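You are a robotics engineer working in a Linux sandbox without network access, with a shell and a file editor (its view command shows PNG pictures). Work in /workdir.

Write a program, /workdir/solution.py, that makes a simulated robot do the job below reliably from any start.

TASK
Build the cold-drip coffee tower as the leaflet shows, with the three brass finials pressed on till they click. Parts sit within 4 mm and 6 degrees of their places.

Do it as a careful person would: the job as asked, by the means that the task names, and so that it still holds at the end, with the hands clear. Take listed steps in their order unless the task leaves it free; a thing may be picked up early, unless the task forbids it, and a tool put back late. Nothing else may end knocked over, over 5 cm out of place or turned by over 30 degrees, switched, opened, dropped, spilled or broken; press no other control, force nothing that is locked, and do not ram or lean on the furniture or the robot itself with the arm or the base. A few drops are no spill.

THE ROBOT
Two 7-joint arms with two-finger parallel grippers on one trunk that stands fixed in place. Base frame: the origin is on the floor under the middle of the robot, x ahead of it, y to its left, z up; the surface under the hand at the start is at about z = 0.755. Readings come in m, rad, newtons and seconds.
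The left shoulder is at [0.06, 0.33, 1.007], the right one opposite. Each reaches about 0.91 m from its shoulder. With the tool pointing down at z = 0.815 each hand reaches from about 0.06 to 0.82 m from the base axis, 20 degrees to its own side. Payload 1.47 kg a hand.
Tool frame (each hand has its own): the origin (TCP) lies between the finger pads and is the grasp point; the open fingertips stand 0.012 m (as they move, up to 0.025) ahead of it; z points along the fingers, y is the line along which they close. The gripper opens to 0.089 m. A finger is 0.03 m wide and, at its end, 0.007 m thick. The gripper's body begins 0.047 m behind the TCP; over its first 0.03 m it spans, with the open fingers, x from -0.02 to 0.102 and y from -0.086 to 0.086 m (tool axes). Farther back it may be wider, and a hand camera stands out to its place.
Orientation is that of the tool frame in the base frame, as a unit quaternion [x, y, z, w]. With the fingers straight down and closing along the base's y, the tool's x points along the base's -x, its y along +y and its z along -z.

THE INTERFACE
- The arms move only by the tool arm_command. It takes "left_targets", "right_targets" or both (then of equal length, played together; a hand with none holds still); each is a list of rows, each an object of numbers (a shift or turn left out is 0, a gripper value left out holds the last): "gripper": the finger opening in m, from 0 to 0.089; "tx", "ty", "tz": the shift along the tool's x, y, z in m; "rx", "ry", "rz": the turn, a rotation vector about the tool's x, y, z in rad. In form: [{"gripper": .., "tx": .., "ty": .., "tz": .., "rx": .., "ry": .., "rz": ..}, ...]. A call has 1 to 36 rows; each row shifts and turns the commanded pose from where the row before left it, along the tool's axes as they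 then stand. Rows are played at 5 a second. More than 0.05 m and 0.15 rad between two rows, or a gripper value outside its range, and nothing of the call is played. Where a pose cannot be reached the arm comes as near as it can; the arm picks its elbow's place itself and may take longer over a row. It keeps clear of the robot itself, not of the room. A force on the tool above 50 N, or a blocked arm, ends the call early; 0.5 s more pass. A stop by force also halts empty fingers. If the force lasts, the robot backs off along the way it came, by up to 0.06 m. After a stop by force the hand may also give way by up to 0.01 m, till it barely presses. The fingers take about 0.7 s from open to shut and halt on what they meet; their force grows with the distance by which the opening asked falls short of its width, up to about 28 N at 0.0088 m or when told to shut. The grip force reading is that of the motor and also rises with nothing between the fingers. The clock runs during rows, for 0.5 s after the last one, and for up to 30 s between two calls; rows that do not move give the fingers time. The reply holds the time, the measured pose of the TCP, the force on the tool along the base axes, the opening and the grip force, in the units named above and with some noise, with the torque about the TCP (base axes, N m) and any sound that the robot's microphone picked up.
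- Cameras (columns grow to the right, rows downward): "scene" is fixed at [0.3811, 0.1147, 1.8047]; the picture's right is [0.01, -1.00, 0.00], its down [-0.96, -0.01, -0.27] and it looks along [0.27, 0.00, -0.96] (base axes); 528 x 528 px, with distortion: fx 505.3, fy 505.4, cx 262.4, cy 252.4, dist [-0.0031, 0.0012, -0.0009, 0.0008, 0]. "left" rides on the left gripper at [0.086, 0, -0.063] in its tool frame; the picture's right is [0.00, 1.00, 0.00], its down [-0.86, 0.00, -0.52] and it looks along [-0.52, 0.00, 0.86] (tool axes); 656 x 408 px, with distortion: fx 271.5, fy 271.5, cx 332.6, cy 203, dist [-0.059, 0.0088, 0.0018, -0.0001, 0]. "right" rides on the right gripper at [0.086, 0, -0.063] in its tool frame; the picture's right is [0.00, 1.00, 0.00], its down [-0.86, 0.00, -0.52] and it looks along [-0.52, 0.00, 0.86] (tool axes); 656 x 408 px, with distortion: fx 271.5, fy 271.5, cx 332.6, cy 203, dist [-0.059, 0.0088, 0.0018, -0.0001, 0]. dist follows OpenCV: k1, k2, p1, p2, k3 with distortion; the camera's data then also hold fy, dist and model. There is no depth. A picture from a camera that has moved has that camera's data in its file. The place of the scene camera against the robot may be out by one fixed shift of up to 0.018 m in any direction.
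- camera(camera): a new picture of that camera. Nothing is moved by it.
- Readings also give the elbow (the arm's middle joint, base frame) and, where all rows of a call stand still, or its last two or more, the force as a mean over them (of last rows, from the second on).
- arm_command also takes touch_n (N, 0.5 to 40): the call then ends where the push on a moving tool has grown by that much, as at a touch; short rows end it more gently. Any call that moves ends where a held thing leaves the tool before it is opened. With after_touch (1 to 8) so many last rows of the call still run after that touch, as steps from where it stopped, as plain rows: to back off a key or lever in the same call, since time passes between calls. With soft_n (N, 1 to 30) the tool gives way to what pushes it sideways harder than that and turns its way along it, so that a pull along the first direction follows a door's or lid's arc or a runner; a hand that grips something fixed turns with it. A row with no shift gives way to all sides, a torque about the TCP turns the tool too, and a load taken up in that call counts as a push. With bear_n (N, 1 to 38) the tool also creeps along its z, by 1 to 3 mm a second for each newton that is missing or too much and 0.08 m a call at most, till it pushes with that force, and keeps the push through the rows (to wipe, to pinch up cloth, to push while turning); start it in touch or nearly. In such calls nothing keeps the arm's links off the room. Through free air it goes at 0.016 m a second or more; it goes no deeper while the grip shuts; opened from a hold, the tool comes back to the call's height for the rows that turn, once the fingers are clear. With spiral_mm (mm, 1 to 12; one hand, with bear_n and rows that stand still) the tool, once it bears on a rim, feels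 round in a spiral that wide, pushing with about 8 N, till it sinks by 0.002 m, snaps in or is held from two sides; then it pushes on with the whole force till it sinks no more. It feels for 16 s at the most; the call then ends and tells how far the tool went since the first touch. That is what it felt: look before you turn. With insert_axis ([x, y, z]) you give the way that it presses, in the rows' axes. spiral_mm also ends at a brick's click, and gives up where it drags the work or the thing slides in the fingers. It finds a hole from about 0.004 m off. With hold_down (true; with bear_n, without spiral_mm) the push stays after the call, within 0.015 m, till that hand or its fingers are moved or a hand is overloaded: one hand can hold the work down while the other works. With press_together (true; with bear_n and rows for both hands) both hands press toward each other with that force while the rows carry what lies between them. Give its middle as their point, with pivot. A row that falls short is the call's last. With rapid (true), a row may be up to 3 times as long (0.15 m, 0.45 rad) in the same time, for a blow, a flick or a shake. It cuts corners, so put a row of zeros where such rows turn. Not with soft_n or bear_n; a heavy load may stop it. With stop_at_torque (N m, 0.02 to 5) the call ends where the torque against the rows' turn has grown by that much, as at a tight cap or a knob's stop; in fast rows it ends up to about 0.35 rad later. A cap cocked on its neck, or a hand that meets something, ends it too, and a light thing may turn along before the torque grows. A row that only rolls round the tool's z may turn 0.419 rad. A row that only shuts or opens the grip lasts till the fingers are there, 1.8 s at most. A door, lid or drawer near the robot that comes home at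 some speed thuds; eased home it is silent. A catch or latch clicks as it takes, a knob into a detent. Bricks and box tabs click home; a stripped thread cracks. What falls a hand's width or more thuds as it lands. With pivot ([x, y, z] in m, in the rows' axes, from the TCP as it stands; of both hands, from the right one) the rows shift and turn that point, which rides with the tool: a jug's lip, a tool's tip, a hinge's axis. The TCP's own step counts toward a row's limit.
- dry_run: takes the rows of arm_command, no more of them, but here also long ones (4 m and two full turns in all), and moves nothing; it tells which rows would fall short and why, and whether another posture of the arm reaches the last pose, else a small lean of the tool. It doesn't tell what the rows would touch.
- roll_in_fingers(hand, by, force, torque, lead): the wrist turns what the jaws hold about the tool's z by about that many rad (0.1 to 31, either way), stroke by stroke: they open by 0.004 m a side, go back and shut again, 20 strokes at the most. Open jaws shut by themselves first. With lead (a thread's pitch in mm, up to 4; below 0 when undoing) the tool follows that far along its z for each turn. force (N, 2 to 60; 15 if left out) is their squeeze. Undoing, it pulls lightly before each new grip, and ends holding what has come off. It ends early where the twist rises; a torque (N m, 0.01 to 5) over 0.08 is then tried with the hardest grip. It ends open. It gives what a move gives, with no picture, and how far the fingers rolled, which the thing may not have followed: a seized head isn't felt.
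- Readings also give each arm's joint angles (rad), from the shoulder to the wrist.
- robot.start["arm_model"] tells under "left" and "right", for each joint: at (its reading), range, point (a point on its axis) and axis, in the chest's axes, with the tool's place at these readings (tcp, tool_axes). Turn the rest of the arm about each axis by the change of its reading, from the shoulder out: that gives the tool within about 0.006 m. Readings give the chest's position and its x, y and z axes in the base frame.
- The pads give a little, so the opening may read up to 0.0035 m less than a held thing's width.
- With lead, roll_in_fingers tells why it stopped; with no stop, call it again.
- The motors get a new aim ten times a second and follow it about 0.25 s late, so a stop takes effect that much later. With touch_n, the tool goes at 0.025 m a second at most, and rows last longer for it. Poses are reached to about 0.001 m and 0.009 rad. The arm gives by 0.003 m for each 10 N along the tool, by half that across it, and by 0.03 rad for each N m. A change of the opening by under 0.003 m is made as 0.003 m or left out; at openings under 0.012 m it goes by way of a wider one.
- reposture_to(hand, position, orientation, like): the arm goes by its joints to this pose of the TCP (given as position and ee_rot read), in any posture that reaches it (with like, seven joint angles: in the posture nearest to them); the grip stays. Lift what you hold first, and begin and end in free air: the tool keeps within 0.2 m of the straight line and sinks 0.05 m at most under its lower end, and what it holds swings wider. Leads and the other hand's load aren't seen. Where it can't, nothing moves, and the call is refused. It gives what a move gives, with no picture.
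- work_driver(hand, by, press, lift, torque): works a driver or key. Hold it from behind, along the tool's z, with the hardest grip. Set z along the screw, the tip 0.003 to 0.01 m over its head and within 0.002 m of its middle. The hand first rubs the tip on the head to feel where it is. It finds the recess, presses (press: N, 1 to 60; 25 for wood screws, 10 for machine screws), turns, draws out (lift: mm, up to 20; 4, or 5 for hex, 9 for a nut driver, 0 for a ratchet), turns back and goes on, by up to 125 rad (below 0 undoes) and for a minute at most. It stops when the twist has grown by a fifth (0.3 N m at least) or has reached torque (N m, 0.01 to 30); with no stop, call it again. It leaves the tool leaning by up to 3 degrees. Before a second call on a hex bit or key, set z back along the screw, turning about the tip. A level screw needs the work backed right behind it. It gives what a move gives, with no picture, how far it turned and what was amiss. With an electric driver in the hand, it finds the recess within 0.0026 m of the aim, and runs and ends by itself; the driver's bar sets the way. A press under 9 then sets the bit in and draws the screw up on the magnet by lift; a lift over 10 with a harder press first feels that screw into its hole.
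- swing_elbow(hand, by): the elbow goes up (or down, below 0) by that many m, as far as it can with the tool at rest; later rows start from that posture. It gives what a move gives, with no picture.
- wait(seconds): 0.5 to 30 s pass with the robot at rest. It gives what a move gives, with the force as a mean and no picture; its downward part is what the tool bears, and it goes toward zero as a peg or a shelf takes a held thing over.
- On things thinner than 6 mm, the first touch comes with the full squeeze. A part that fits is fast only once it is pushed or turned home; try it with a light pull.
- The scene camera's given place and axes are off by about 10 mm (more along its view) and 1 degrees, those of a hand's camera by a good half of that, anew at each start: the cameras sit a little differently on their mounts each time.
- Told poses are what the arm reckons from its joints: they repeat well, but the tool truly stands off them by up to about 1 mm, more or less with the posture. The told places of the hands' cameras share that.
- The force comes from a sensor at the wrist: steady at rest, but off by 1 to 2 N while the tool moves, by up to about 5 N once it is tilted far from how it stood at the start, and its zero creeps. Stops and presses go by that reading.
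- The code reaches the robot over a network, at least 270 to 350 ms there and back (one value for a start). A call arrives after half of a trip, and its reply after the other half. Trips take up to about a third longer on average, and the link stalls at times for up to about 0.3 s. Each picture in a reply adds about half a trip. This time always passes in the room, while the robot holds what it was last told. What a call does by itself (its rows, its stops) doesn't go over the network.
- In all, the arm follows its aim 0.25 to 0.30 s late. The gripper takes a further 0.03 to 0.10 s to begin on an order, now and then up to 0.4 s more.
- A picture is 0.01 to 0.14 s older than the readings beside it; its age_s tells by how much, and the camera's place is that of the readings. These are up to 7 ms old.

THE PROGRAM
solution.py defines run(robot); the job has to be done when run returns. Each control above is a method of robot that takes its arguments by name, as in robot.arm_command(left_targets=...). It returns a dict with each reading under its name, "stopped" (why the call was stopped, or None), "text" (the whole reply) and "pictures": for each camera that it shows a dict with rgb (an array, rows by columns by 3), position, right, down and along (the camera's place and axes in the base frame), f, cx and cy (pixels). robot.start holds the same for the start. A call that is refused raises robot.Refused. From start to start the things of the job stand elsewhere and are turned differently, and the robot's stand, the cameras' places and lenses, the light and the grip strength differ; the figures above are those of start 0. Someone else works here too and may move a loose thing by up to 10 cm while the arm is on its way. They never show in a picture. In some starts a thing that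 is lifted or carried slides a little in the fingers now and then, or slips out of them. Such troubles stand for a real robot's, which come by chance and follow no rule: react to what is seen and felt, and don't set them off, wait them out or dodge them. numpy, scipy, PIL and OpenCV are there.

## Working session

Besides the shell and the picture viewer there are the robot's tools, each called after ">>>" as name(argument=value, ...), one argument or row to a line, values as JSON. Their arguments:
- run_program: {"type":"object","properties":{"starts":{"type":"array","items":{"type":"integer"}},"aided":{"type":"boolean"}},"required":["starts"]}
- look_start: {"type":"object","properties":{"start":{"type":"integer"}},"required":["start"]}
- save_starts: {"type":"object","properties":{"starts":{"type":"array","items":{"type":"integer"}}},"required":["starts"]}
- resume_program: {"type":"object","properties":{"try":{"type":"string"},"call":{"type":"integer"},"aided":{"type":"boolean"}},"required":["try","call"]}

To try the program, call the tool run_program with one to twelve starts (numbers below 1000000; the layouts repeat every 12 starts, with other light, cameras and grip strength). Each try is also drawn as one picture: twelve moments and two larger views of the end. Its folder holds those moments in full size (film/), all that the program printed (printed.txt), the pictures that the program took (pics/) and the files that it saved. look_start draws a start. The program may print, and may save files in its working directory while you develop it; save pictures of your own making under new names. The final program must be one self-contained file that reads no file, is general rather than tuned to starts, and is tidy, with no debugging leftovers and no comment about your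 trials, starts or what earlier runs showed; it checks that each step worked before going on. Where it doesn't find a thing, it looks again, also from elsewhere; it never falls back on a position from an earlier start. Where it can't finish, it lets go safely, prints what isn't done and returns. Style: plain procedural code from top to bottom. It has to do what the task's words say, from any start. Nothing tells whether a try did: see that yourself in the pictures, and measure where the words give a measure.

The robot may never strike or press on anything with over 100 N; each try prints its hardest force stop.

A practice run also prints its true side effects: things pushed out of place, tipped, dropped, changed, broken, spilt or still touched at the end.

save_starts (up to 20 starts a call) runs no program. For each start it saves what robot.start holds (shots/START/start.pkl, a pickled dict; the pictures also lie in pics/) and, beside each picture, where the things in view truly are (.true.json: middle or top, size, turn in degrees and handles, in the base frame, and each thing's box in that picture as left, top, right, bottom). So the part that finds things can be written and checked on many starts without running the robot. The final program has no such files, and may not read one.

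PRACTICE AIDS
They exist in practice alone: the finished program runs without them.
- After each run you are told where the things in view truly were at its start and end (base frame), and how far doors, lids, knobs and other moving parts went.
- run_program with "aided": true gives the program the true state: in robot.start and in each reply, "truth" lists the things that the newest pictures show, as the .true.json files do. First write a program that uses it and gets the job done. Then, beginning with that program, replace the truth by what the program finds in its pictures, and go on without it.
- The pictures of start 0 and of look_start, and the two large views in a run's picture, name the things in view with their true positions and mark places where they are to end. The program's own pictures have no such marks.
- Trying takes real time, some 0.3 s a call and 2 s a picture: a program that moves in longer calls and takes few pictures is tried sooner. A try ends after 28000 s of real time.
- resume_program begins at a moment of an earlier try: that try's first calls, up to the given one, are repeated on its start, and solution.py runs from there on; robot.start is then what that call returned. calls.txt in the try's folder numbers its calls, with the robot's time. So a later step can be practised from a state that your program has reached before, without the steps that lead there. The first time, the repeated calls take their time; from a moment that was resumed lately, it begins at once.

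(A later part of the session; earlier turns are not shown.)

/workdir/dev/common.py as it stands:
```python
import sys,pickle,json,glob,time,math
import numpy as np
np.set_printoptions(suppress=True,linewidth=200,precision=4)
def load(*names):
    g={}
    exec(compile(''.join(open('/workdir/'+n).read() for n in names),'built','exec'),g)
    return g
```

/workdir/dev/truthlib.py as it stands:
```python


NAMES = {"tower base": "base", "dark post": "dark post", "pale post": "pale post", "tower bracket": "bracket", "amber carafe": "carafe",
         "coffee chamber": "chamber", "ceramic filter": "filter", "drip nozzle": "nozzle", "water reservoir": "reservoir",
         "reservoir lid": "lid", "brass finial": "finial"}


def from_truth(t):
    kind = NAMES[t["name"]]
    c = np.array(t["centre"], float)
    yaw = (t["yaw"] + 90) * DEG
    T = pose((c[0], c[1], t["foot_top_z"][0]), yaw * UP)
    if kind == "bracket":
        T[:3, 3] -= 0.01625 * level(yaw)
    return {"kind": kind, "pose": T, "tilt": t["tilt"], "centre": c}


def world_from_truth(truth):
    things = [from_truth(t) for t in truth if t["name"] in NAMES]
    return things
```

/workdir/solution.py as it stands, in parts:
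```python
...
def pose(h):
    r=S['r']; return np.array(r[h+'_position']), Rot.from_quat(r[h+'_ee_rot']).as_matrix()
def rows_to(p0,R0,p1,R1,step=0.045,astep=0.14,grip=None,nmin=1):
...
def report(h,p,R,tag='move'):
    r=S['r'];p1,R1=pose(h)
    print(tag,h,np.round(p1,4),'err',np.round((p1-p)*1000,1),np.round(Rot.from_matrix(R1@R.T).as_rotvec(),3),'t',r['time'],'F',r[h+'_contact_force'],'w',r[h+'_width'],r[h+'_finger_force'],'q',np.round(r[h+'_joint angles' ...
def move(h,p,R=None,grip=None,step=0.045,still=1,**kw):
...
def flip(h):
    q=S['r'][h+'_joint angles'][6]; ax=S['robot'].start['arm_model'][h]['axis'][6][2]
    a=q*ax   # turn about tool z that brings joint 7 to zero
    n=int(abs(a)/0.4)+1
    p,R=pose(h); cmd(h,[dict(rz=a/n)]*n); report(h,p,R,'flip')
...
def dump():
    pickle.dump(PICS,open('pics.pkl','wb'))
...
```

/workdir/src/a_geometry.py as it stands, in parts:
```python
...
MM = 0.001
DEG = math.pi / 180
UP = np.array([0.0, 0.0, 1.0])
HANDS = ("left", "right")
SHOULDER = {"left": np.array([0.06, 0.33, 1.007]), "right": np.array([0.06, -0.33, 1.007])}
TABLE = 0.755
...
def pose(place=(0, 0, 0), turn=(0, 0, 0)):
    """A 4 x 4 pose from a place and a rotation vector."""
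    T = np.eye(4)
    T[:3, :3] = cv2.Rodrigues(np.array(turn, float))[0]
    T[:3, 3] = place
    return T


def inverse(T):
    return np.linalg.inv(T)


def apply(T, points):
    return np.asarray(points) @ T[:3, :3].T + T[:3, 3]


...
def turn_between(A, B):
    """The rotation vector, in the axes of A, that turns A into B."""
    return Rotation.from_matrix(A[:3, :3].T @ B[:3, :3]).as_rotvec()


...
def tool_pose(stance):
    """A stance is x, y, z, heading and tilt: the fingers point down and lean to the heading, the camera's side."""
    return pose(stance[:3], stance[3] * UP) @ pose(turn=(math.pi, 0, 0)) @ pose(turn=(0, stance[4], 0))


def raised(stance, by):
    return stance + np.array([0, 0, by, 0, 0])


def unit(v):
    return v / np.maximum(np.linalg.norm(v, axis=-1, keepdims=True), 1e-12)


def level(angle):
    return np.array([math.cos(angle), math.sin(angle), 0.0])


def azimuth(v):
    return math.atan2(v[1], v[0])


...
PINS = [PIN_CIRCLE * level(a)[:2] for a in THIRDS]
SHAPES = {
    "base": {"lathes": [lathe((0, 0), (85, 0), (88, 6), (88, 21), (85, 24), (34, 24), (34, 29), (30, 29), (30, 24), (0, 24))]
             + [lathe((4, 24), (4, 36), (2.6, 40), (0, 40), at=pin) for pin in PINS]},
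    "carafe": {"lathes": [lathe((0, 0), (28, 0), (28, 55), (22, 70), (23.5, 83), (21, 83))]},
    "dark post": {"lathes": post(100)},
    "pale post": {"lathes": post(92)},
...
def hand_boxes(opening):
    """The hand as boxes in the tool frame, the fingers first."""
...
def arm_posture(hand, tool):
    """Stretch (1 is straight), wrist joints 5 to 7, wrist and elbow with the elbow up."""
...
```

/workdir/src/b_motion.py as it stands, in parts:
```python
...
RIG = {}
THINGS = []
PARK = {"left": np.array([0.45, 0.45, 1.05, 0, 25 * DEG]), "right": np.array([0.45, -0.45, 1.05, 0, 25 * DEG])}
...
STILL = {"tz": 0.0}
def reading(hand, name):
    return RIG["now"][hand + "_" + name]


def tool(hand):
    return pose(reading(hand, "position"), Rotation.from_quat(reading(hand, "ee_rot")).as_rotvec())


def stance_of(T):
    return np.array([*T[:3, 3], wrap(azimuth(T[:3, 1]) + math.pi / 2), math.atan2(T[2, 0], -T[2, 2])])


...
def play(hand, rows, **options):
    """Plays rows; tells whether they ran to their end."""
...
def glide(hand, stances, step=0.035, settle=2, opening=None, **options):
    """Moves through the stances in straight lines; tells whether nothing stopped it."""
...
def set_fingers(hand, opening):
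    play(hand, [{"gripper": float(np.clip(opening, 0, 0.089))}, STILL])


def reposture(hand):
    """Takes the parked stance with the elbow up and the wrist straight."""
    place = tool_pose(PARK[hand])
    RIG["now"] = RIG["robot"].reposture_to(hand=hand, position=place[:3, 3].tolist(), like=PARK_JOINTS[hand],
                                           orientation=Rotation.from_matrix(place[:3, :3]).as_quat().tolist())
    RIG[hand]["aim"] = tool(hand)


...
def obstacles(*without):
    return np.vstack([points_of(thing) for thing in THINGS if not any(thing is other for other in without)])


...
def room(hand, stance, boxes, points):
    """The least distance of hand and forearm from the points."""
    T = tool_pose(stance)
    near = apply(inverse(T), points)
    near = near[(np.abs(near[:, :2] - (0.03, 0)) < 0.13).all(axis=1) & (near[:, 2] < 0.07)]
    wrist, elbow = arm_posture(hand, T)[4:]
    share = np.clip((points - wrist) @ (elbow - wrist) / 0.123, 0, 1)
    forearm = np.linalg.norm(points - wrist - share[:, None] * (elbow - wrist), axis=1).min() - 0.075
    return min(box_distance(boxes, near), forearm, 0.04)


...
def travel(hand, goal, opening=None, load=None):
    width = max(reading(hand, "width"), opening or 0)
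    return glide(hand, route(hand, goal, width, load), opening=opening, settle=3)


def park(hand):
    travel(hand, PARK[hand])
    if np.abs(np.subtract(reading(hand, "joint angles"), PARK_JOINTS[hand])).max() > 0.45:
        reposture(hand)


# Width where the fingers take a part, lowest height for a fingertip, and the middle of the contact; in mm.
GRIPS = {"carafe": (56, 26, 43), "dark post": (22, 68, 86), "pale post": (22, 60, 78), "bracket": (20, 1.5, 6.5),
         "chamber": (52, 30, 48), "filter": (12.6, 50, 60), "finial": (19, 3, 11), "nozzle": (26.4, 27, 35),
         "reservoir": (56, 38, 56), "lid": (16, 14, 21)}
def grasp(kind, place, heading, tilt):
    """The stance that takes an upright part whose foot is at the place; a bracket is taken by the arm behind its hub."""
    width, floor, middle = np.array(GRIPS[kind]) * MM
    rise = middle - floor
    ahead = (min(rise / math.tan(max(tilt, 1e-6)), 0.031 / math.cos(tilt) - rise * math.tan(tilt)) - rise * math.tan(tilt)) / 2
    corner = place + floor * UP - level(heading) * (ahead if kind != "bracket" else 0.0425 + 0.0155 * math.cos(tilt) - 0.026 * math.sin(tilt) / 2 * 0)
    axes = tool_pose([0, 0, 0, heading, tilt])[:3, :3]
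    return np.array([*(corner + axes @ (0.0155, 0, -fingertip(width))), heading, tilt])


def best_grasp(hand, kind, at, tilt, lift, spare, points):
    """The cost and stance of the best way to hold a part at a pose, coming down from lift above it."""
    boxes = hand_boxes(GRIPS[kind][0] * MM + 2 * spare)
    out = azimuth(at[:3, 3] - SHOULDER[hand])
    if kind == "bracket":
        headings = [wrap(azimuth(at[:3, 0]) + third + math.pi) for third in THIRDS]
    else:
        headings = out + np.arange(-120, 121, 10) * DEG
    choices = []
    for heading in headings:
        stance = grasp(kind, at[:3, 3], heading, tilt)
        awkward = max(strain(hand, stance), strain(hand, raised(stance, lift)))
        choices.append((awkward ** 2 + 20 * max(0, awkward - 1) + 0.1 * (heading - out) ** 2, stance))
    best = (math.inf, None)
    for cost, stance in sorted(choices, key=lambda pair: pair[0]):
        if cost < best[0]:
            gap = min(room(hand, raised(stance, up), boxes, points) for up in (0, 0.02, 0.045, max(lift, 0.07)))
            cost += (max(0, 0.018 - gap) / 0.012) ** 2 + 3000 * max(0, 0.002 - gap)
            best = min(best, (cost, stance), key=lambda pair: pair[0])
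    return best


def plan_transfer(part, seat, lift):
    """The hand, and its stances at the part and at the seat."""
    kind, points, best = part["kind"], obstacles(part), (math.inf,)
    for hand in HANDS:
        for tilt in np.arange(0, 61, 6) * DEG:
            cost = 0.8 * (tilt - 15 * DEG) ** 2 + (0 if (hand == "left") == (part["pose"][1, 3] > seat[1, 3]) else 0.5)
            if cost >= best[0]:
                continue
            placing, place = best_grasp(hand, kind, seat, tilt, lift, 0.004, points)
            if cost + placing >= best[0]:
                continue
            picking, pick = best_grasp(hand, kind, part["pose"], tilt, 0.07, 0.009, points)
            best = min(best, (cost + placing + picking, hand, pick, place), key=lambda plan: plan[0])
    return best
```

```bash
cd /workdir; python - <<'E'
s=open('src/b_motion.py').read()
s=s.replace('"bracket": (20, 1.5, 6.5)','"bracket": (20, 1.5, 10)')
s=s.replace('''    corner = place + floor * UP - level(heading) * (ahead if kind != "bracket" else 0.0425 + 0.0155 * math.cos(tilt) - 0.026 * math.sin(tilt) / 2 * 0)
''','''    corner = place + floor * UP - level(heading) * (ahead + (0.0426 if kind == "bracket" else 0))
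''')
s=s.replace("for tilt in np.arange(0, 61, 6) * DEG:","for tilt in np.arange(24 if kind == \"bracket\" else 0, 61, 6) * DEG:")
open('src/b_motion.py','w').write(s)
E
cat >> dev/truthlib.py <<'E'


def full_world(truth):
    things = world_from_truth(truth)
    chamber = [t for t in things if t["kind"] == "chamber"][0]["pose"][:3, 3]
    base = [t for t in things if t["kind"] == "base"][0]["pose"][:3, 3]
    filt = [t for t in things if t["kind"] == "filter"][0]["pose"][:3, 3]
    lid = [t for t in things if t["kind"] == "lid"][0]["pose"][:3, 3]
    fin = [t for t in things if t["kind"] == "finial"][0]["pose"][:3, 3]
    row = unit(lid - filt)
    things += [{"kind": "finial", "pose": pose(fin + row * 0.05 * k), "tilt": 0} for k in (1, 2)]
    things.append({"kind": "holder", "pose": pose((lid + filt) / 2)})
    things.append({"kind": "leaflet", "pose": pose((base[0] + 0.135, base[1], TABLE))})
    return things


# kind, places on the base (mm), height of the foot (mm), how deep it goes on or in (mm)
STEPS = [("carafe", [(0, 0)], 24, 5), ("dark post", PINS, 24, 16), ("bracket", [(0, 0)], 124, 24), ("chamber", [(0, 0)], 124, 10),
         ("filter", [(0, 0)], 136, 56), ("pale post", PINS, 134, 14), ("bracket", [(0, 0)], 226, 24), ("finial", PINS, 236, 14),
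         ("nozzle", [(0, 0)], 214, 22), ("reservoir", [(0, 0)], 241, 14), ("lid", [(0, 0)], 321, 6)]
E
cat > dev/plan1.py <<'E'
import sys; sys.path.insert(0,'dev')
from common import *
globals().update(g:=load('src/a_geometry.py','src/b_motion.py','dev/truthlib.py'))
for s in map(int,sys.argv[1:]):
    t=json.load(open(f'shots/{s}/pics/000_scene.true.json'))['things']
    THINGS[:]=full_world(t)
    base=[t for t in THINGS if t['kind']=='base'][0]
    print('layout',s,base['pose'][:3,3])
    for kind,places,z,depth in STEPS:
        for at in places:
            seat=base['pose']@pose(np.array([*at,z])*MM)
            t0=time.time()
            free=[t for t in THINGS if t['kind']==kind and not t.get('done')]
            part=min(free,key=lambda t:np.linalg.norm(t['pose'][:3,3]-seat[:3,3]))
            cost,h,pick,place=plan_transfer(part,seat,depth*MM+0.012)
            pts=obstacles(part)
            def d(st,sp):
                a=arm_posture(h,tool_pose(st))
                return 'h%4.0f str%.2f roll%.2f bend%.2f spin%5.2f room%3.0f'%(st[3]/DEG,*a[:4],1000*room(h,st,hand_boxes(GRIPS[kind][0]*MM+2*sp),pts))
            print('%-10s %-5s c%5.2f t%2.0f'%(kind,h,cost,pick[4]/DEG),'|',d(pick,.009),'|',d(place,.004),'%.1fs'%(time.time()-t0))
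            part['pose']=seat; part['done']=1
E
python dev/plan1.py 0 2 3
```

```text
layout 0 [0.677 0.092 0.755]
carafe     right c 0.13 t24 | h -22 str0.84 roll0.52 bend0.60 spin-1.15 room 17 | h  54 str0.90 roll0.27 bend0.59 spin 0.58 room 23 0.8s
dark post  left  c 0.07 t18 | h -30 str0.76 roll0.30 bend0.60 spin-0.79 room 21 | h -19 str0.89 roll0.00 bend0.74 spin 0.00 room 22 0.3s
dark post  left  c 0.01 t12 | h   8 str0.79 roll0.00 bend0.68 spin-0.00 room 24 | h -37 str0.77 roll0.11 bend0.72 spin-0.45 room 18 0.3s
dark post  left  c 0.06 t12 | h  17 str0.82 roll0.00 bend0.72 spin-0.00 room 29 | h  -7 str0.82 roll0.11 bend0.79 spin 0.44 room 15 0.7s
bracket    left  c 1.61 t30 | h-119 str0.89 roll0.39 bend1.34 spin-2.47 room 26 | h -63 str0.76 roll0.66 bend0.68 spin-1.34 room 11 0.4s
chamber    right c 0.15 t30 | h -39 str0.81 roll0.76 bend0.65 spin-1.55 room 20 | h  14 str0.88 roll0.33 bend0.63 spin-0.61 room 21 1.0s
filter     right c 1.52 t36 | h -28 str0.66 roll1.07 bend0.60 spin-1.88 room 40 | h  14 str0.86 roll0.44 bend0.55 spin-0.70 room  5 3.0s
pale post  left  c 0.10 t24 | h  36 str0.83 roll0.48 bend0.65 spin 1.11 room 40 | h -19 str0.88 roll0.00 bend0.78 spin-0.00 room 26 0.3s
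pale post  left  c 0.02 t12 | h   4 str0.85 roll0.00 bend0.76 spin-0.00 room 34 | h -37 str0.81 roll0.09 bend0.97 spin-0.42 room 17 0.3s
pale post  left  c 0.01 t18 | h  -8 str0.84 roll0.19 bend0.65 spin-0.51 room 40 | h -27 str0.82 roll0.00 bend0.83 spin-0.00 room 19 0.2s
bracket    left  c 0.71 t30 | h  61 str0.58 roll1.12 bend0.47 spin 1.95 room 40 | h -63 str0.80 roll0.53 bend0.89 spin-1.18 room 11 0.1s
finial     left  c 2.31 t24 | h -70 str0.92 roll0.38 bend0.63 spin-0.84 room 16 | h  -9 str0.91 roll0.10 bend0.92 spin 0.24 room  4 3.9s
finial     left  c 2.80 t30 | h -13 str0.94 roll0.50 bend0.61 spin 0.93 room 11 | h -37 str0.73 roll0.33 bend0.64 spin-0.62 room  4 8.0s
finial     right c 1.45 t18 | h -63 str0.74 roll0.48 bend0.71 spin-1.67 room 16 | h  32 str0.90 roll0.00 bend1.01 spin 0.00 room  5 6.2s
nozzle     right c 1.32 t36 | h -30 str0.87 roll0.87 bend0.57 spin-1.45 room 24 | h  44 str0.87 roll0.21 bend0.59 spin 0.33 room  5 4.5s
reservoir  right c 0.24 t36 | h -47 str0.78 roll0.96 bend0.64 spin-1.74 room 40 | h  34 str0.88 roll0.00 bend0.65 spin-0.00 room 32 0.9s
lid        right c 1.10 t42 | h -56 str0.63 roll1.21 bend0.75 spin-2.27 room 27 | h  34 str0.89 roll0.00 bend0.61 spin 0.00 room 11 2.0s
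layout 2 [0.606 0.007 0.755]
carafe     right c 0.05 t12 | h  52 str0.77 roll0.23 bend0.65 spin 0.91 room 20 | h  32 str0.80 roll0.00 bend0.64 spin-0.00 room 23 0.9s
dark post  left  c 0.03 t12 | h -29 str0.71 roll0.13 bend0.61 spin-0.47 room 22 | h -28 str0.88 roll0.00 bend0.85 spin-0.00 room 20 0.2s
dark post  left  c 0.02 t 6 | h   0 str0.74 roll0.00 bend0.76 spin-0.00 room 24 | h -37 str0.75 roll0.03 bend0.81 spin-0.20 room 20 0.2s
dark post  left  c 0.09 t12 | h   1 str0.72 roll0.07 bend0.62 spin-0.23 room 29 | h  -6 str0.81 roll0.15 bend0.79 spin 0.65 room 15 0.7s
bracket    right c 1.54 t30 | h  -3 str0.93 roll0.63 bend0.85 spin-1.49 room 36 | h  59 str0.68 roll0.63 bend0.46 spin 1.07 room 11 0.3s
chamber    right c 0.05 t12 | h -36 str0.75 roll0.24 bend0.64 spin-0.91 room 18 | h  32 str0.83 roll0.00 bend0.88 spin 0.00 room 22 1.0s
filter     right c 1.56 t30 | h -35 str0.55 roll0.96 bend0.53 spin-1.80 room 40 | h  62 str0.76 roll0.49 bend0.64 spin 0.93 room  4 3.9s
pale post  left  c 0.06 t18 | h -52 str0.78 roll0.35 bend0.65 spin-1.01 room 19 | h -28 str0.88 roll0.00 bend0.90 spin 0.00 room 22 0.3s
pale post  left  c 0.01 t12 | h  -4 str0.77 roll0.00 bend0.64 spin-0.00 room 33 | h -37 str0.76 roll0.05 bend0.91 spin-0.21 room 18 0.2s
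pale post  left  c 0.00 t12 | h   5 str0.78 roll0.00 bend0.66 spin-0.00 room 40 | h -36 str0.84 roll0.00 bend0.98 spin-0.00 room 18 0.2s
bracket    left  c 0.68 t30 | h  57 str0.51 roll1.15 bend0.49 spin 2.09 room 40 | h -61 str0.72 roll0.48 bend0.72 spin-0.95 room 11 0.1s
finial     right c 1.54 t24 | h  69 str0.65 roll0.76 bend0.57 spin 1.78 room 20 | h   9 str0.88 roll0.20 bend0.90 spin-0.49 room  4 4.8s
finial     right c 2.08 t12 | h -16 str0.61 roll0.20 bend0.38 spin-0.54 room 12 | h   7 str0.89 roll0.12 bend1.18 spin-0.60 room  5 9.3s
finial     right c 1.30 t12 | h -62 str0.65 roll0.35 bend0.57 spin-1.39 room 15 | h  29 str0.79 roll0.00 bend1.03 spin-0.00 room  5 8.3s
nozzle     right c 1.30 t18 | h -57 str0.46 roll0.60 bend0.56 spin-1.84 room 40 | h  32 str0.83 roll0.00 bend0.94 spin-0.00 room  5 5.6s
reservoir  right c 0.08 t18 | h -55 str0.75 roll0.43 bend0.64 spin-1.27 room 40 | h  32 str0.86 roll0.00 bend1.04 spin-0.00 room 31 0.8s
lid        right c 0.66 t24 | h -67 str0.56 roll0.81 bend0.54 spin-1.84 room 40 | h  32 str0.86 roll0.00 bend1.03 spin 0.00 room 10 3.2s
layout 3 [ 0.611 -0.031  0.755]
carafe     right c 0.06 t12 | h -32 str0.76 roll0.24 bend0.64 spin-0.91 room 18 | h  28 str0.77 roll0.00 bend0.61 spin-0.00 room 23 1.1s
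dark post  left  c 0.07 t18 | h  25 str0.70 roll0.38 bend0.60 spin 1.05 room 22 | h -20 str0.87 roll0.09 bend0.72 spin 0.25 room 20 0.3s
dark post  left  c 0.02 t 6 | h  -6 str0.74 roll0.00 bend0.75 spin-0.00 room 26 | h -31 str0.78 roll0.00 bend0.84 spin-0.00 room 19 0.2s
dark post  left  c 0.08 t12 | h  -6 str0.71 roll0.07 bend0.61 spin-0.24 room 30 | h -79 str0.87 roll0.18 bend0.90 spin-0.84 room 17 0.6s
bracket    right c 1.07 t30 | h  -6 str0.86 roll0.72 bend0.74 spin-1.62 room 36 | h  64 str0.69 roll0.68 bend0.56 spin 1.27 room 11 0.3s
chamber    right c 0.05 t12 | h -41 str0.75 roll0.24 bend0.64 spin-0.91 room 21 | h  28 str0.81 roll0.00 bend0.86 spin-0.00 room 21 1.1s
filter     right c 1.53 t30 | h -41 str0.54 roll0.97 bend0.53 spin-1.82 room 40 | h  -2 str0.74 roll0.50 bend0.62 spin-0.94 room  4 3.9s
pale post  left  c 0.10 t24 | h -68 str0.78 roll0.55 bend0.69 spin-1.36 room 21 | h -30 str0.87 roll0.00 bend0.75 spin 0.00 room 21 0.4s
pale post  left  c 0.00 t12 | h -10 str0.77 roll0.00 bend0.65 spin-0.00 room 32 | h -31 str0.79 roll0.00 bend0.93 spin-0.00 room 17 0.2s
pale post  left  c 0.05 t18 | h -41 str0.77 roll0.36 bend0.65 spin-1.02 room 40 | h -29 str0.85 roll0.08 bend0.87 spin 0.23 room 18 0.3s
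bracket    left  c 0.71 t30 | h  54 str0.52 roll1.09 bend0.54 spin 2.12 room 40 | h -56 str0.74 roll0.39 bend0.65 spin-0.74 room 11 0.1s
finial     right c 1.51 t24 | h  64 str0.64 roll0.76 bend0.56 spin 1.79 room 18 | h   6 str0.87 roll0.20 bend0.88 spin-0.49 room  4 4.8s
finial     right c 1.86 t12 | h -22 str0.61 roll0.20 bend0.38 spin-0.54 room 12 | h   4 str0.86 roll0.12 bend1.13 spin-0.61 room  5 8.2s
finial     right c 1.33 t12 | h -67 str0.66 roll0.35 bend0.57 spin-1.39 room 15 | h  15 str0.78 roll0.05 bend1.03 spin-0.21 room  5 7.1s
nozzle     right c 1.32 t18 | h -66 str0.52 roll0.61 bend0.55 spin-1.84 room 19 | h  28 str0.81 roll0.00 bend0.92 spin-0.00 room  5 5.8s
reservoir  right c 0.08 t18 | h -59 str0.76 roll0.43 bend0.65 spin-1.26 room 40 | h  28 str0.84 roll0.00 bend1.01 spin 0.00 room 29 0.8s
lid        right c 0.64 t24 | h -73 str0.58 roll0.80 bend0.54 spin-1.83 room 40 | h  28 str0.85 roll0.00 bend1.01 spin-0.00 room 10 2.5s
```

```bash
cd /workdir; python - <<'E'
s=open('src/b_motion.py').read()
s=s.replace('''    out = azimuth(at[:3, 3] - SHOULDER[hand])
''','''    points = points[(points[:, 2] > at[2, 3] + (GRIPS[kind][1] - 1) * MM) & (np.abs(points - at[:3, 3]) < 0.4).all(axis=1)]
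    out = azimuth(at[:3, 3] - SHOULDER[hand])
''')
s=s.replace("headings = out + np.arange(-120, 121, 10) * DEG","headings = np.clip(out + np.arange(-120, 121, 10) * DEG, -165 * DEG, 165 * DEG)")
s=s.replace("axis=1).min() - 0.075","axis=1).min(initial=1) - 0.075")
open('src/b_motion.py','w').write(s)
E
cat > dev/aided1.py <<'E'


import pickle, time
PICS = []


def log(tag, hand, want=None):
    now = RIG["now"]
    T = tool(hand)
    extra = {k: v for k, v in now.items() if not k.startswith(("left_", "right_", "chest")) and k not in ("text", "truth", "pictures", "time") and v is not None}
    err = "" if want is None else "err %s %s" % (np.round((T[:3, 3] - want[:3]) * 1000, 1), np.round(turn_between(tool_pose(want), T), 3))
    print("%6.1f %-9s %-5s" % (now["time"], tag, hand), np.round(T[:3, 3], 4), err, "F", reading(hand, "contact_force"), "M", reading(hand, "moment"), "w", reading(hand, "width"),
          reading(hand, "finger_force"), "q", np.round(reading(hand, "joint angles"), 2).tolist(), extra, flush=True)


def snap(cam, tag):
    r = RIG["robot"].camera(camera=cam)
    PICS.append(dict(tag=tag, cam=cam, pic=r["pictures"][cam], truth=r.get("truth"), things=[dict(t) for t in THINGS],
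                     read={k: v for k, v in RIG["now"].items() if k not in ("pictures", "text", "truth")}))
    return r.get("truth")


def near_truth(truth, kind, place):
    c = [t for t in world_from_truth(truth) if t["kind"] == kind]
    return min(c, key=lambda t: np.linalg.norm(t["centre"] - place)) if c else None


def install(kind, seat, depth, n):
    free = [t for t in THINGS if t["kind"] == kind and not t.get("done")]
    part = min(free, key=lambda t: np.linalg.norm(t["pose"][:3, 3] - seat[:3, 3]))
    if part.get("tilt", 0) > 10:
        print("lying", kind)
        return False
    width = GRIPS[kind][0] * MM
    for attempt in range(3):
        cost, hand, pick, place = plan_transfer(part, seat, depth + 0.012)
        print("==", n, kind, hand, "cost %.2f tilt %.0f headings %.0f %.0f" % (cost, pick[4] / DEG, pick[3] / DEG, place[3] / DEG), np.round(part["pose"][:3, 3], 4), np.round(seat[:3, 3], 4))
        other = HANDS[hand == "left"]
        if np.linalg.norm(tool(other)[:3, 3] - PARK[other][:3]) > 0.02:
            park(other); log("park", other, PARK[other])
        travel(hand, raised(pick, 0.07), opening=width + 0.02); log("above", hand, raised(pick, 0.07))
        truth = snap(hand, "%d above" % n)
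        t = near_truth(truth, kind, part["pose"][:3, 3])
        d = np.linalg.norm(t["pose"][:2, 3] - part["pose"][:2, 3]) if t else None
        print("   truth", t and (t["centre"], t["tilt"]), d)
        if t and d > 0.003 and kind != "finial":
            print("   MOVED")
            part["pose"] = t["pose"]
            continue
        break
    glide(hand, [pick], step=0.005, touch_n=6); log("down", hand, pick)
    snap(hand, "%d down" % n)
    set_fingers(hand, max(0, width - 0.01)); log("shut", hand, pick)
    part["grip"] = inverse(tool(hand)) @ part["pose"]
    if kind == "bracket":
        part["grip"] = inverse(tool_pose(place)) @ seat
    glide(hand, [raised(pick, 0.025)], step=0.009); log("lifted", hand)
    truth = snap(hand, "%d lifted" % n)
    hover = raised(place, depth + 0.012)
    travel(hand, hover, load=part); log("hover", hand, hover)
    truth = snap(hand, "%d hover" % n)
    t = near_truth(truth, kind, seat[:3, 3])
    print("   truth", t and (t["pose"][:3, 3] - seat[:3, 3], t["tilt"]))
    if reading(hand, "width") < width - 0.006:
        print("LOST"); snap("scene", "lost")
        return False
    glide(hand, [raised(place, -0.005)], step=0.003, settle=0, touch_n=4); log("touch", hand, place)
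    truth = snap(hand, "%d touch" % n)
    t = near_truth(truth, kind, seat[:3, 3])
    print("   truth", t and (t["pose"][:3, 3] - seat[:3, 3], t["tilt"]))
    if kind == "finial":
        for k in range(10):
            ok = glide(hand, [raised(stance_of(RIG[hand]["aim"]), -0.002)], step=0.001, settle=1); log("press", hand, place)
            if not ok or reading(hand, "contact_force")[2] > 36 or "click" in RIG["now"]["text"]:
                print(RIG["now"]["text"])
                break
        truth = snap(hand, "%d pressed" % n)
        glide(hand, [raised(stance_of(tool(hand)), 0.0005)]); log("eased", hand, place)
    set_fingers(hand, width + 0.009); log("open", hand, place)
    part["pose"], part["done"] = seat, True
    up = raised(stance_of(tool(hand)), SHAPES[kind]["height"] - GRIPS[kind][1] * MM + 0.02)
    glide(hand, [up], step=0.015); log("up", hand, up)
    truth = snap(hand, "%d after" % n)
    t = near_truth(truth, kind, seat[:3, 3])
    print("   truth", t and (t["pose"][:3, 3] - seat[:3, 3], t["tilt"]))
    return True


def run(robot):
    RIG.update(robot=robot, now=robot.start)
    try:
        for hand in HANDS:
            RIG[hand] = {"aim": tool(hand)}
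        THINGS[:] = full_world(robot.start["truth"])
        for hand in HANDS:
            reposture(hand); log("repost", hand, PARK[hand])
            play(hand, [STILL] * 2); snap(hand, "park")
        base = [t for t in THINGS if t["kind"] == "base"][0]
        n = 0
        for kind, places, z, depth in STEPS:
            for at in places:
                n += 1
                if not install(kind, base["pose"] @ pose(np.array([*at, z]) * MM), depth * MM, n):
                    return
        for hand in HANDS:
            park(hand); log("park", hand)
        snap("scene", "end")
    finally:
        pickle.dump(PICS, open("pics.pkl", "wb"))
E
cat src/a_geometry.py src/b_motion.py dev/truthlib.py dev/aided1.py > solution.py
cat > dev/mock.py <<'E'
import sys; sys.path.insert(0,'dev')
from common import *
from scipy.spatial.transform import Rotation as Rot
import os
os.makedirs('/tmp/mock',exist_ok=True)
g=load('solution.py')
class R:
    def __init__(s,n):
        s.start=pickle.load(open(f'/workdir/shots/{n}/start.pkl','rb')); s.start['truth']=json.load(open(f'/workdir/shots/{n}/pics/000_scene.true.json'))['things']
        s.r={k:v for k,v in s.start.items() if k not in('arm_model',)}; s.r['text']=''
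    def reposture_to(s,hand,position,orientation,like):
        s.r[hand+'_position']=position; s.r[hand+'_ee_rot']=orientation; s.r[hand+'_joint angles']=like; return s.r
    def arm_command(s,left_targets=None,right_targets=None,**k):
        h='left' if left_targets else 'right'; rows=left_targets or right_targets
        p=np.array(s.r[h+'_position']); Q=Rot.from_quat(s.r[h+'_ee_rot'])
        assert len(rows)<=36
        for r in rows:
            t=[r.get(k,0) for k in('tx','ty','tz')]; w=[r.get(k,0) for k in('rx','ry','rz')]
            assert np.linalg.norm(t)<=.05 and np.linalg.norm(w)<=.15,(t,w)
            p=p+Q.apply(t); Q=Q*Rot.from_rotvec(w); s.r['time']+=.2
            if 'gripper' in r: s.r[h+'_width']=r['gripper']+.009
        s.r['time']+=.8
        s.r[h+'_position']=p; s.r[h+'_ee_rot']=Q.as_quat(); return s.r
    def camera(s,camera): return s.start
r=R(int(sys.argv[1])); os.chdir('/tmp/mock')
t=time.time(); g['run'](r); print(time.time()-t)
E
python dev/mock.py 2 | cut -c1-110 | grep -E "==|hover|above|^[0-9]"
```

```text
== 1 carafe right cost 0.05 tilt 12 headings 52 32 [ 0.66 -0.2   0.76] [0.606 0.007 0.779]
   6.0 above     right [ 0.6591 -0.2012  0.88  ] err [-0. -0.  0.] [-0.  0. -0.] F [0.0, 0.0, 0.0] M [0.0, 0.0
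  16.2 hover     right [0.6047 0.0062 0.846 ] err [-0.  0.  0.] [ 0.  0. -0.] F [0.0, 0.0, 0.0] M [0.0, 0.0, 0
== 2 dark post left cost 0.03 tilt 12 headings -29 -28 [0.629 0.244 0.76 ] [0.671  0.0059 0.779 ]
  29.8 above     left  [0.6273 0.2449 0.9252] err [-0.  0. -0.] [ 0. -0.  0.] F [0.0, 0.0, 0.0] M [0.0, 0.0, 0
  40.8 hover     left  [0.6693 0.0068 0.9022] err [-0.  0. -0.] [ 0. -0.  0.] F [0.0, 0.0, 0.0] M [0.0, 0.0, 0
== 3 dark post left cost 0.02 tilt 6 headings 0 -37 [0.635 0.334 0.76 ] [0.5745 0.0639 0.779 ]
  51.2 above     left  [0.6342 0.334  0.924 ] err [-0.  0. -0.] [-0.  0.  0.] F [0.0, 0.0, 0.0] M [0.0, 0.0, 0
  61.6 hover     left  [0.5738 0.0644 0.901 ] err [-0.  0. -0.] [ 0. -0.  0.] F [0.0, 0.0, 0.0] M [0.0, 0.0, 0
== 4 dark post left cost 0.09 tilt 12 headings 1 -6 [0.641 0.439 0.76 ] [ 0.5725 -0.0487  0.779 ]
  72.2 above     left  [0.639  0.439  0.9252] err [-0. -0. -0.] [-0.  0.  0.] F [0.0, 0.0, 0.0] M [0.0, 0.0, 0
  85.0 hover     left  [ 0.5706 -0.0485  0.9022] err [ 0. -0.  0.] [0. 0. 0.] F [0.0, 0.0, 0.0] M [0.0, 0.0, 0
== 5 bracket left cost 1.47 tilt 24 headings -123 -61 [0.5441 0.2584 0.76  ] [0.606 0.007 0.879]
  97.2 above     left  [0.5692 0.297  0.8602] err [ 0. -0.  0.] [-0.  0.  0.] F [0.0, 0.0, 0.0] M [0.0, 0.0, 0
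 108.8 hover     left  [0.5837 0.0473 0.9452] err [-0. -0.  0.] [-0.  0. -0.] F [0.0, 0.0, 0.0] M [0.0, 0.0, 0
== 6 chamber right cost 0.05 tilt 12 headings -36 32 [ 0.66 -0.29  0.76] [0.606 0.007 0.879]
 122.8 above     right [ 0.6589 -0.2892  0.8846] err [ 0.  0. -0.] [ 0. -0.  0.] F [0.0, 0.0, 0.0] M [0.0, 0.0
 134.2 hover     right [0.6048 0.0063 0.9556] err [ 0. -0.  0.] [ 0.  0. -0.] F [0.0, 0.0, 0.0] M [0.0, 0.0, 0
== 7 filter right cost 1.56 tilt 30 headings -35 62 [ 0.525 -0.205  0.76 ] [0.606 0.007 0.891]
 144.4 above     right [ 0.5213 -0.2024  0.9088] err [ 0. -0. -0.] [ 0. -0. -0.] F [0.0, 0.0, 0.0] M [0.0, 0.0
 156.8 hover     right [0.6039 0.003  1.0378] err [-0.  0. -0.] [-0.  0. -0.] F [0.0, 0.0, 0.0] M [0.0, 0.0, 0
== 8 pale post left cost 0.06 tilt 18 headings -52 -28 [0.676 0.197 0.76 ] [0.671  0.0059 0.889 ]
 173.4 above     left  [0.674  0.1996 0.9181] err [-0.  0.  0.] [ 0.  0. -0.] F [0.0, 0.0, 0.0] M [0.0, 0.0, 0
 184.2 hover     left  [0.6681 0.0074 1.0031] err [-0. -0. -0.] [ 0.  0. -0.] F [0.0, 0.0, 0.0] M [0.0, 0.0, 0
== 9 pale post left cost 0.00 tilt 12 headings -4 -27 [0.681 0.287 0.76 ] [0.5745 0.0639 0.889 ]
 195.0 above     left  [0.6791 0.2871 0.9172] err [-0. -0. -0.] [ 0.  0. -0.] F [0.0, 0.0, 0.0] M [0.0, 0.0, 0
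 206.0 hover     left  [0.5728 0.0647 1.0022] err [-0. -0. -0.] [-0.  0. -0.] F [0.0, 0.0, 0.0] M [0.0, 0.0, 0
== 10 pale post left cost 0.00 tilt 12 headings 5 -36 [0.687 0.384 0.76 ] [ 0.5725 -0.0487  0.889 ]
 217.2 above     left  [0.6851 0.3838 0.9172] err [-0. -0. -0.] [-0.  0. -0.] F [0.0, 0.0, 0.0] M [0.0, 0.0, 0
 230.2 hover     left  [ 0.571  -0.0476  1.0022] err [-0. -0. -0.] [ 0. -0. -0.] F [0.0, 0.0, 0.0] M [0.0, 0.0
== 11 bracket left cost 0.65 tilt 30 headings 57 -61 [0.5198 0.3919 0.76  ] [0.606 0.007 0.981]
 242.4 above     left  [0.4945 0.353  0.8605] err [-0. -0.  0.] [-0. -0. -0.] F [0.0, 0.0, 0.0] M [0.0, 0.0, 0
 256.0 hover     left  [0.5835 0.0475 1.0475] err [-0.  0.  0.] [ 0. -0.  0.] F [0.0, 0.0, 0.0] M [0.0, 0.0, 0
== 12 finial right cost 0.68 tilt 24 headings 69 29 [ 0.582 -0.245  0.76 ] [0.671  0.0059 0.991 ]
 270.2 above     right [ 0.5809 -0.2478  0.8617] err [0. 0. 0.] [ 0.  0. -0.] F [0.0, 0.0, 0.0] M [0.0, 0.0, 0
 282.0 hover     right [0.6684 0.0044 1.0487] err [0. 0. 0.] [0. 0. 0.] F [0.0, 0.0, 0.0] M [0.0, 0.0, 0.0] w 
== 13 finial right cost 1.29 tilt 12 headings -16 37 [ 0.582 -0.295  0.76 ] [0.5745 0.0639 0.991 ]
 310.0 above     right [ 0.5781 -0.2939  0.8602] err [0. 0. 0.] [ 0. -0.  0.] F [0.0, 0.0, 0.0] M [0.0, 0.0, 0
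 322.6 hover     right [0.5713 0.0614 1.0472] err [-0. -0. -0.] [ 0. -0. -0.] F [0.0, 0.0, 0.0] M [0.0, 0.0, 0
== 14 finial right cost 0.70 tilt 12 headings -62 39 [ 0.582 -0.345  0.76 ] [ 0.5725 -0.0487  0.991 ]
 351.6 above     right [ 0.5801 -0.3414  0.8602] err [ 0. -0.  0.] [-0.  0. -0.] F [0.0, 0.0, 0.0] M [0.0, 0.0
 364.4 hover     right [ 0.5693 -0.0513  1.0472] err [ 0. -0.  0.] [ 0.  0. -0.] F [0.0, 0.0, 0.0] M [0.0, 0.0
== 15 nozzle right cost 0.20 tilt 18 headings -57 32 [ 0.432 -0.247  0.755] [0.606 0.007 0.969]
 393.2 above     right [ 0.4299 -0.2438  0.88  ] err [ 0. -0.  0.] [ 0.  0. -0.] F [0.0, 0.0, 0.0] M [0.0, 0.0
 406.2 hover     right [0.6028 0.005  1.058 ] err [ 0. -0.  0.] [-0. -0. -0.] F [0.0, 0.0, 0.0] M [0.0, 0.0, 0
== 16 reservoir right cost 0.08 tilt 18 headings -55 32 [ 0.66 -0.38  0.76] [0.606 0.007 0.996]
 417.8 above     right [ 0.6587 -0.3782  0.8929] err [ 0. -0.  0.] [0. 0. 0.] F [0.0, 0.0, 0.0] M [0.0, 0.0, 0
 430.6 hover     right [0.6041 0.0058 1.0849] err [ 0. -0.  0.] [-0.  0.  0.] F [0.0, 0.0, 0.0] M [0.0, 0.0, 0
== 17 lid right cost 0.21 tilt 24 headings -67 32 [ 0.525 -0.385  0.76 ] [0.606 0.007 1.076]
 443.0 above     right [ 0.5242 -0.3831  0.8726] err [ 0. -0. -0.] [ 0. -0.  0.] F [0.0, 0.0, 0.0] M [0.0, 0.0
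 456.4 hover     right [0.6042 0.0059 1.1366] err [-0.  0. -0.] [-0. -0. -0.] F [0.0, 0.0, 0.0] M [0.0, 0.0, 0
63.66888189315796
```

>>> run_program(
  starts=[2],
  aided=true,
)

```text
start 2: the program ran to its end; ended at 324 s after 159 calls; force stops 0; side effects: none; picture: runs/005_start2/film.png
truly, at the start (base frame, m): tower base middle [0.606, 0.007, 0.775], turned -91.0 degrees; dark post middle [0.641, 0.439, 0.822], turned -93.0 degrees; pale post middle [0.687, 0.384, 0.818], turned -93.0 degrees; dark post middle [0.635, 0.334, 0.822], turned -93.0 degrees; pale post middle [0.681, 0.287, 0.818], turned -93.0 degrees; dark post middle [0.629, 0.244, 0.822], turned -93.0 degrees; pale post middle [0.676, 0.197, 0.818], turned -93.0 degrees; tower bracket middle [0.536, 0.391, 0.765], turned -93.0 degrees; tower bracket middle [0.553, 0.272, 0.765], turned -33.0 degrees; amber carafe middle [0.66, -0.2, 0.801], turned -90.0 degrees; coffee chamber middle [0.66, -0.29, 0.794], turned -90.0 degrees; ceramic filter middle [0.525, -0.205, 0.793], turned -90.0 degrees; drip nozzle middle [0.432, -0.247, 0.775], turned 96.0 degrees; water reservoir middle [0.66, -0.38, 0.803], turned -90.0 degrees; reservoir lid middle [0.525, -0.385, 0.773], turned -90.0 degrees; brass finial middle [0.582, -0.245, 0.773], turned -90.0 degrees
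truly, at the end (base frame, m): tower base middle [0.606, 0.007, 0.775], turned -91.0 degrees; dark post middle [0.573, -0.048, 0.841], turned -101.0 degrees; pale post middle [0.572, -0.048, 0.947], turned -135.0 degrees; dark post middle [0.576, 0.063, 0.841], turned -131.0 degrees; pale post middle [0.575, 0.063, 0.947], turned -117.0 degrees; dark post middle [0.671, 0.006, 0.841], turned -93.0 degrees; pale post middle [0.671, 0.006, 0.947], turned -70.0 degrees; tower bracket middle [0.614, 0.399, 0.765], turned -92.0 degrees; tower bracket middle [0.599, 0.021, 0.884], turned 29.0 degrees; amber carafe middle [0.605, 0.007, 0.82], turned -110.0 degrees; coffee chamber middle [0.607, 0.008, 0.911], turned -23.0 degrees; ceramic filter middle [0.607, 0.006, 0.926], turned 6.0 degrees; drip nozzle middle [0.432, -0.247, 0.775], turned 96.0 degrees; water reservoir middle [0.66, -0.38, 0.803], turned -90.0 degrees; reservoir lid middle [0.525, -0.385, 0.773], turned -90.0 degrees; brass finial middle [0.582, -0.245, 0.773], turned -90.0 degrees
0.04] {'stopped': "stopped in row 11 (left hand): the force on the tool changed by as much as was asked; the commanded pose now lies on the row's line, as far along as the tool got", "left joints allow a turn about the tool's z of": [3.316, -3.142], 'stopped in row 11 (left hand)': "the force on the tool changed by as much as was asked; the commanded pose now lies on the row's line, as far along as the tool got"}
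   truth (array([-0.00052253,  0.00071587,  0.        ]), 0)
 295.3 open      left  [ 0.5707 -0.0469  0.9758] err [-0.3  0.7 -0.4] [ 0.002 -0.003  0.002] F [0.3, 0.2, -0.2] M [-0.05, 0.04, 0.0] w 0.0305 0.1 q [0.53, 0.4, 0.13, 1.54, -0.07, 0.99, 0.04] {"left joints allow a turn about the tool's z of": [3.316, -3.142]}
 297.8 up        left  [ 0.5708 -0.0465  1.052 ] err [0.1 0.4 0.2] [-0.002 -0.007 -0.002] F [0.0, -0.1, -0.5] M [0.0, -0.01, 0.01] w 0.0305 0.0 q [0.53, 0.4, 0.13, 1.34, -0.06, 1.21, 0.03] {"left joints allow a turn about the tool's z of": [3.316, -3.142]}
   truth (array([-0.00052253,  0.00071587,  0.        ]), 0)
== 11 bracket left cost 0.65 tilt 30 headings 57 -61 [0.5198 0.3919 0.76  ] [0.606 0.007 0.981]
 304.2 above     left  [0.4946 0.353  0.8609] err [0.1 0.  0.4] [ 0.005 -0.002  0.009] F [0.1, 0.7, -0.3] M [-0.09, 0.01, -0.01] w 0.0395 0.0 q [-0.07, -0.04, 0.15, 2.5, -0.87, 0.61, 1.79] {"left joints allow a turn about the tool's z of": [4.712, -1.222]}
   truth (array([0.536, 0.391, 0.765]), 0) 0.0
 308.9 down      left  [0.4947 0.3536 0.792 ] err [0.2 0.6 1.5] [-0.002 -0.004  0.004] F [0.2, 0.7, -0.3] M [-0.1, 0.01, 0.0] w 0.0395 0.0 q [-0.07, 0.16, 0.12, 2.48, -1.16, 0.5, 2.08] {"left joints allow a turn about the tool's z of": [5.061, -0.873]}
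 311.2 shut      left  [0.4947 0.3536 0.792 ] err [0.2 0.6 1.5] [ 0.002 -0.003 -0.004] F [0.3, 0.7, -0.2] M [-0.1, 0.03, 0.0] w 0.0092 0.0 q [-0.07, 0.16, 0.12, 2.48, -1.16, 0.51, 2.09] {"left joints allow a turn about the tool's z of": [5.061, -0.873]}
 313.0 lifted    left  [0.4941 0.3536 0.8171]  F [0.2, 0.7, -0.4] M [-0.09, 0.02, -0.01] w 0.0088 0.1 q [-0.07, 0.08, 0.13, 2.5, -1.05, 0.54, 1.98] {"left joints allow a turn about the tool's z of": [5.061, -1.047]}
 322.6 hover     left  [0.5834 0.0473 1.0482] err [-0.1 -0.2  0.7] [-0.002 -0.006 -0.   ] F [0.0, 0.4, 0.0] M [-0.06, 0.01, 0.0] w 0.0088 0.1 q [0.58, 0.1, -0.18, 1.85, 0.46, 0.83, -0.91] {"left joints allow a turn about the tool's z of": [2.094, -4.014]}
   truth (array([ 0.00087816, -0.00021257, -0.102     ]), 0)
LOST
```

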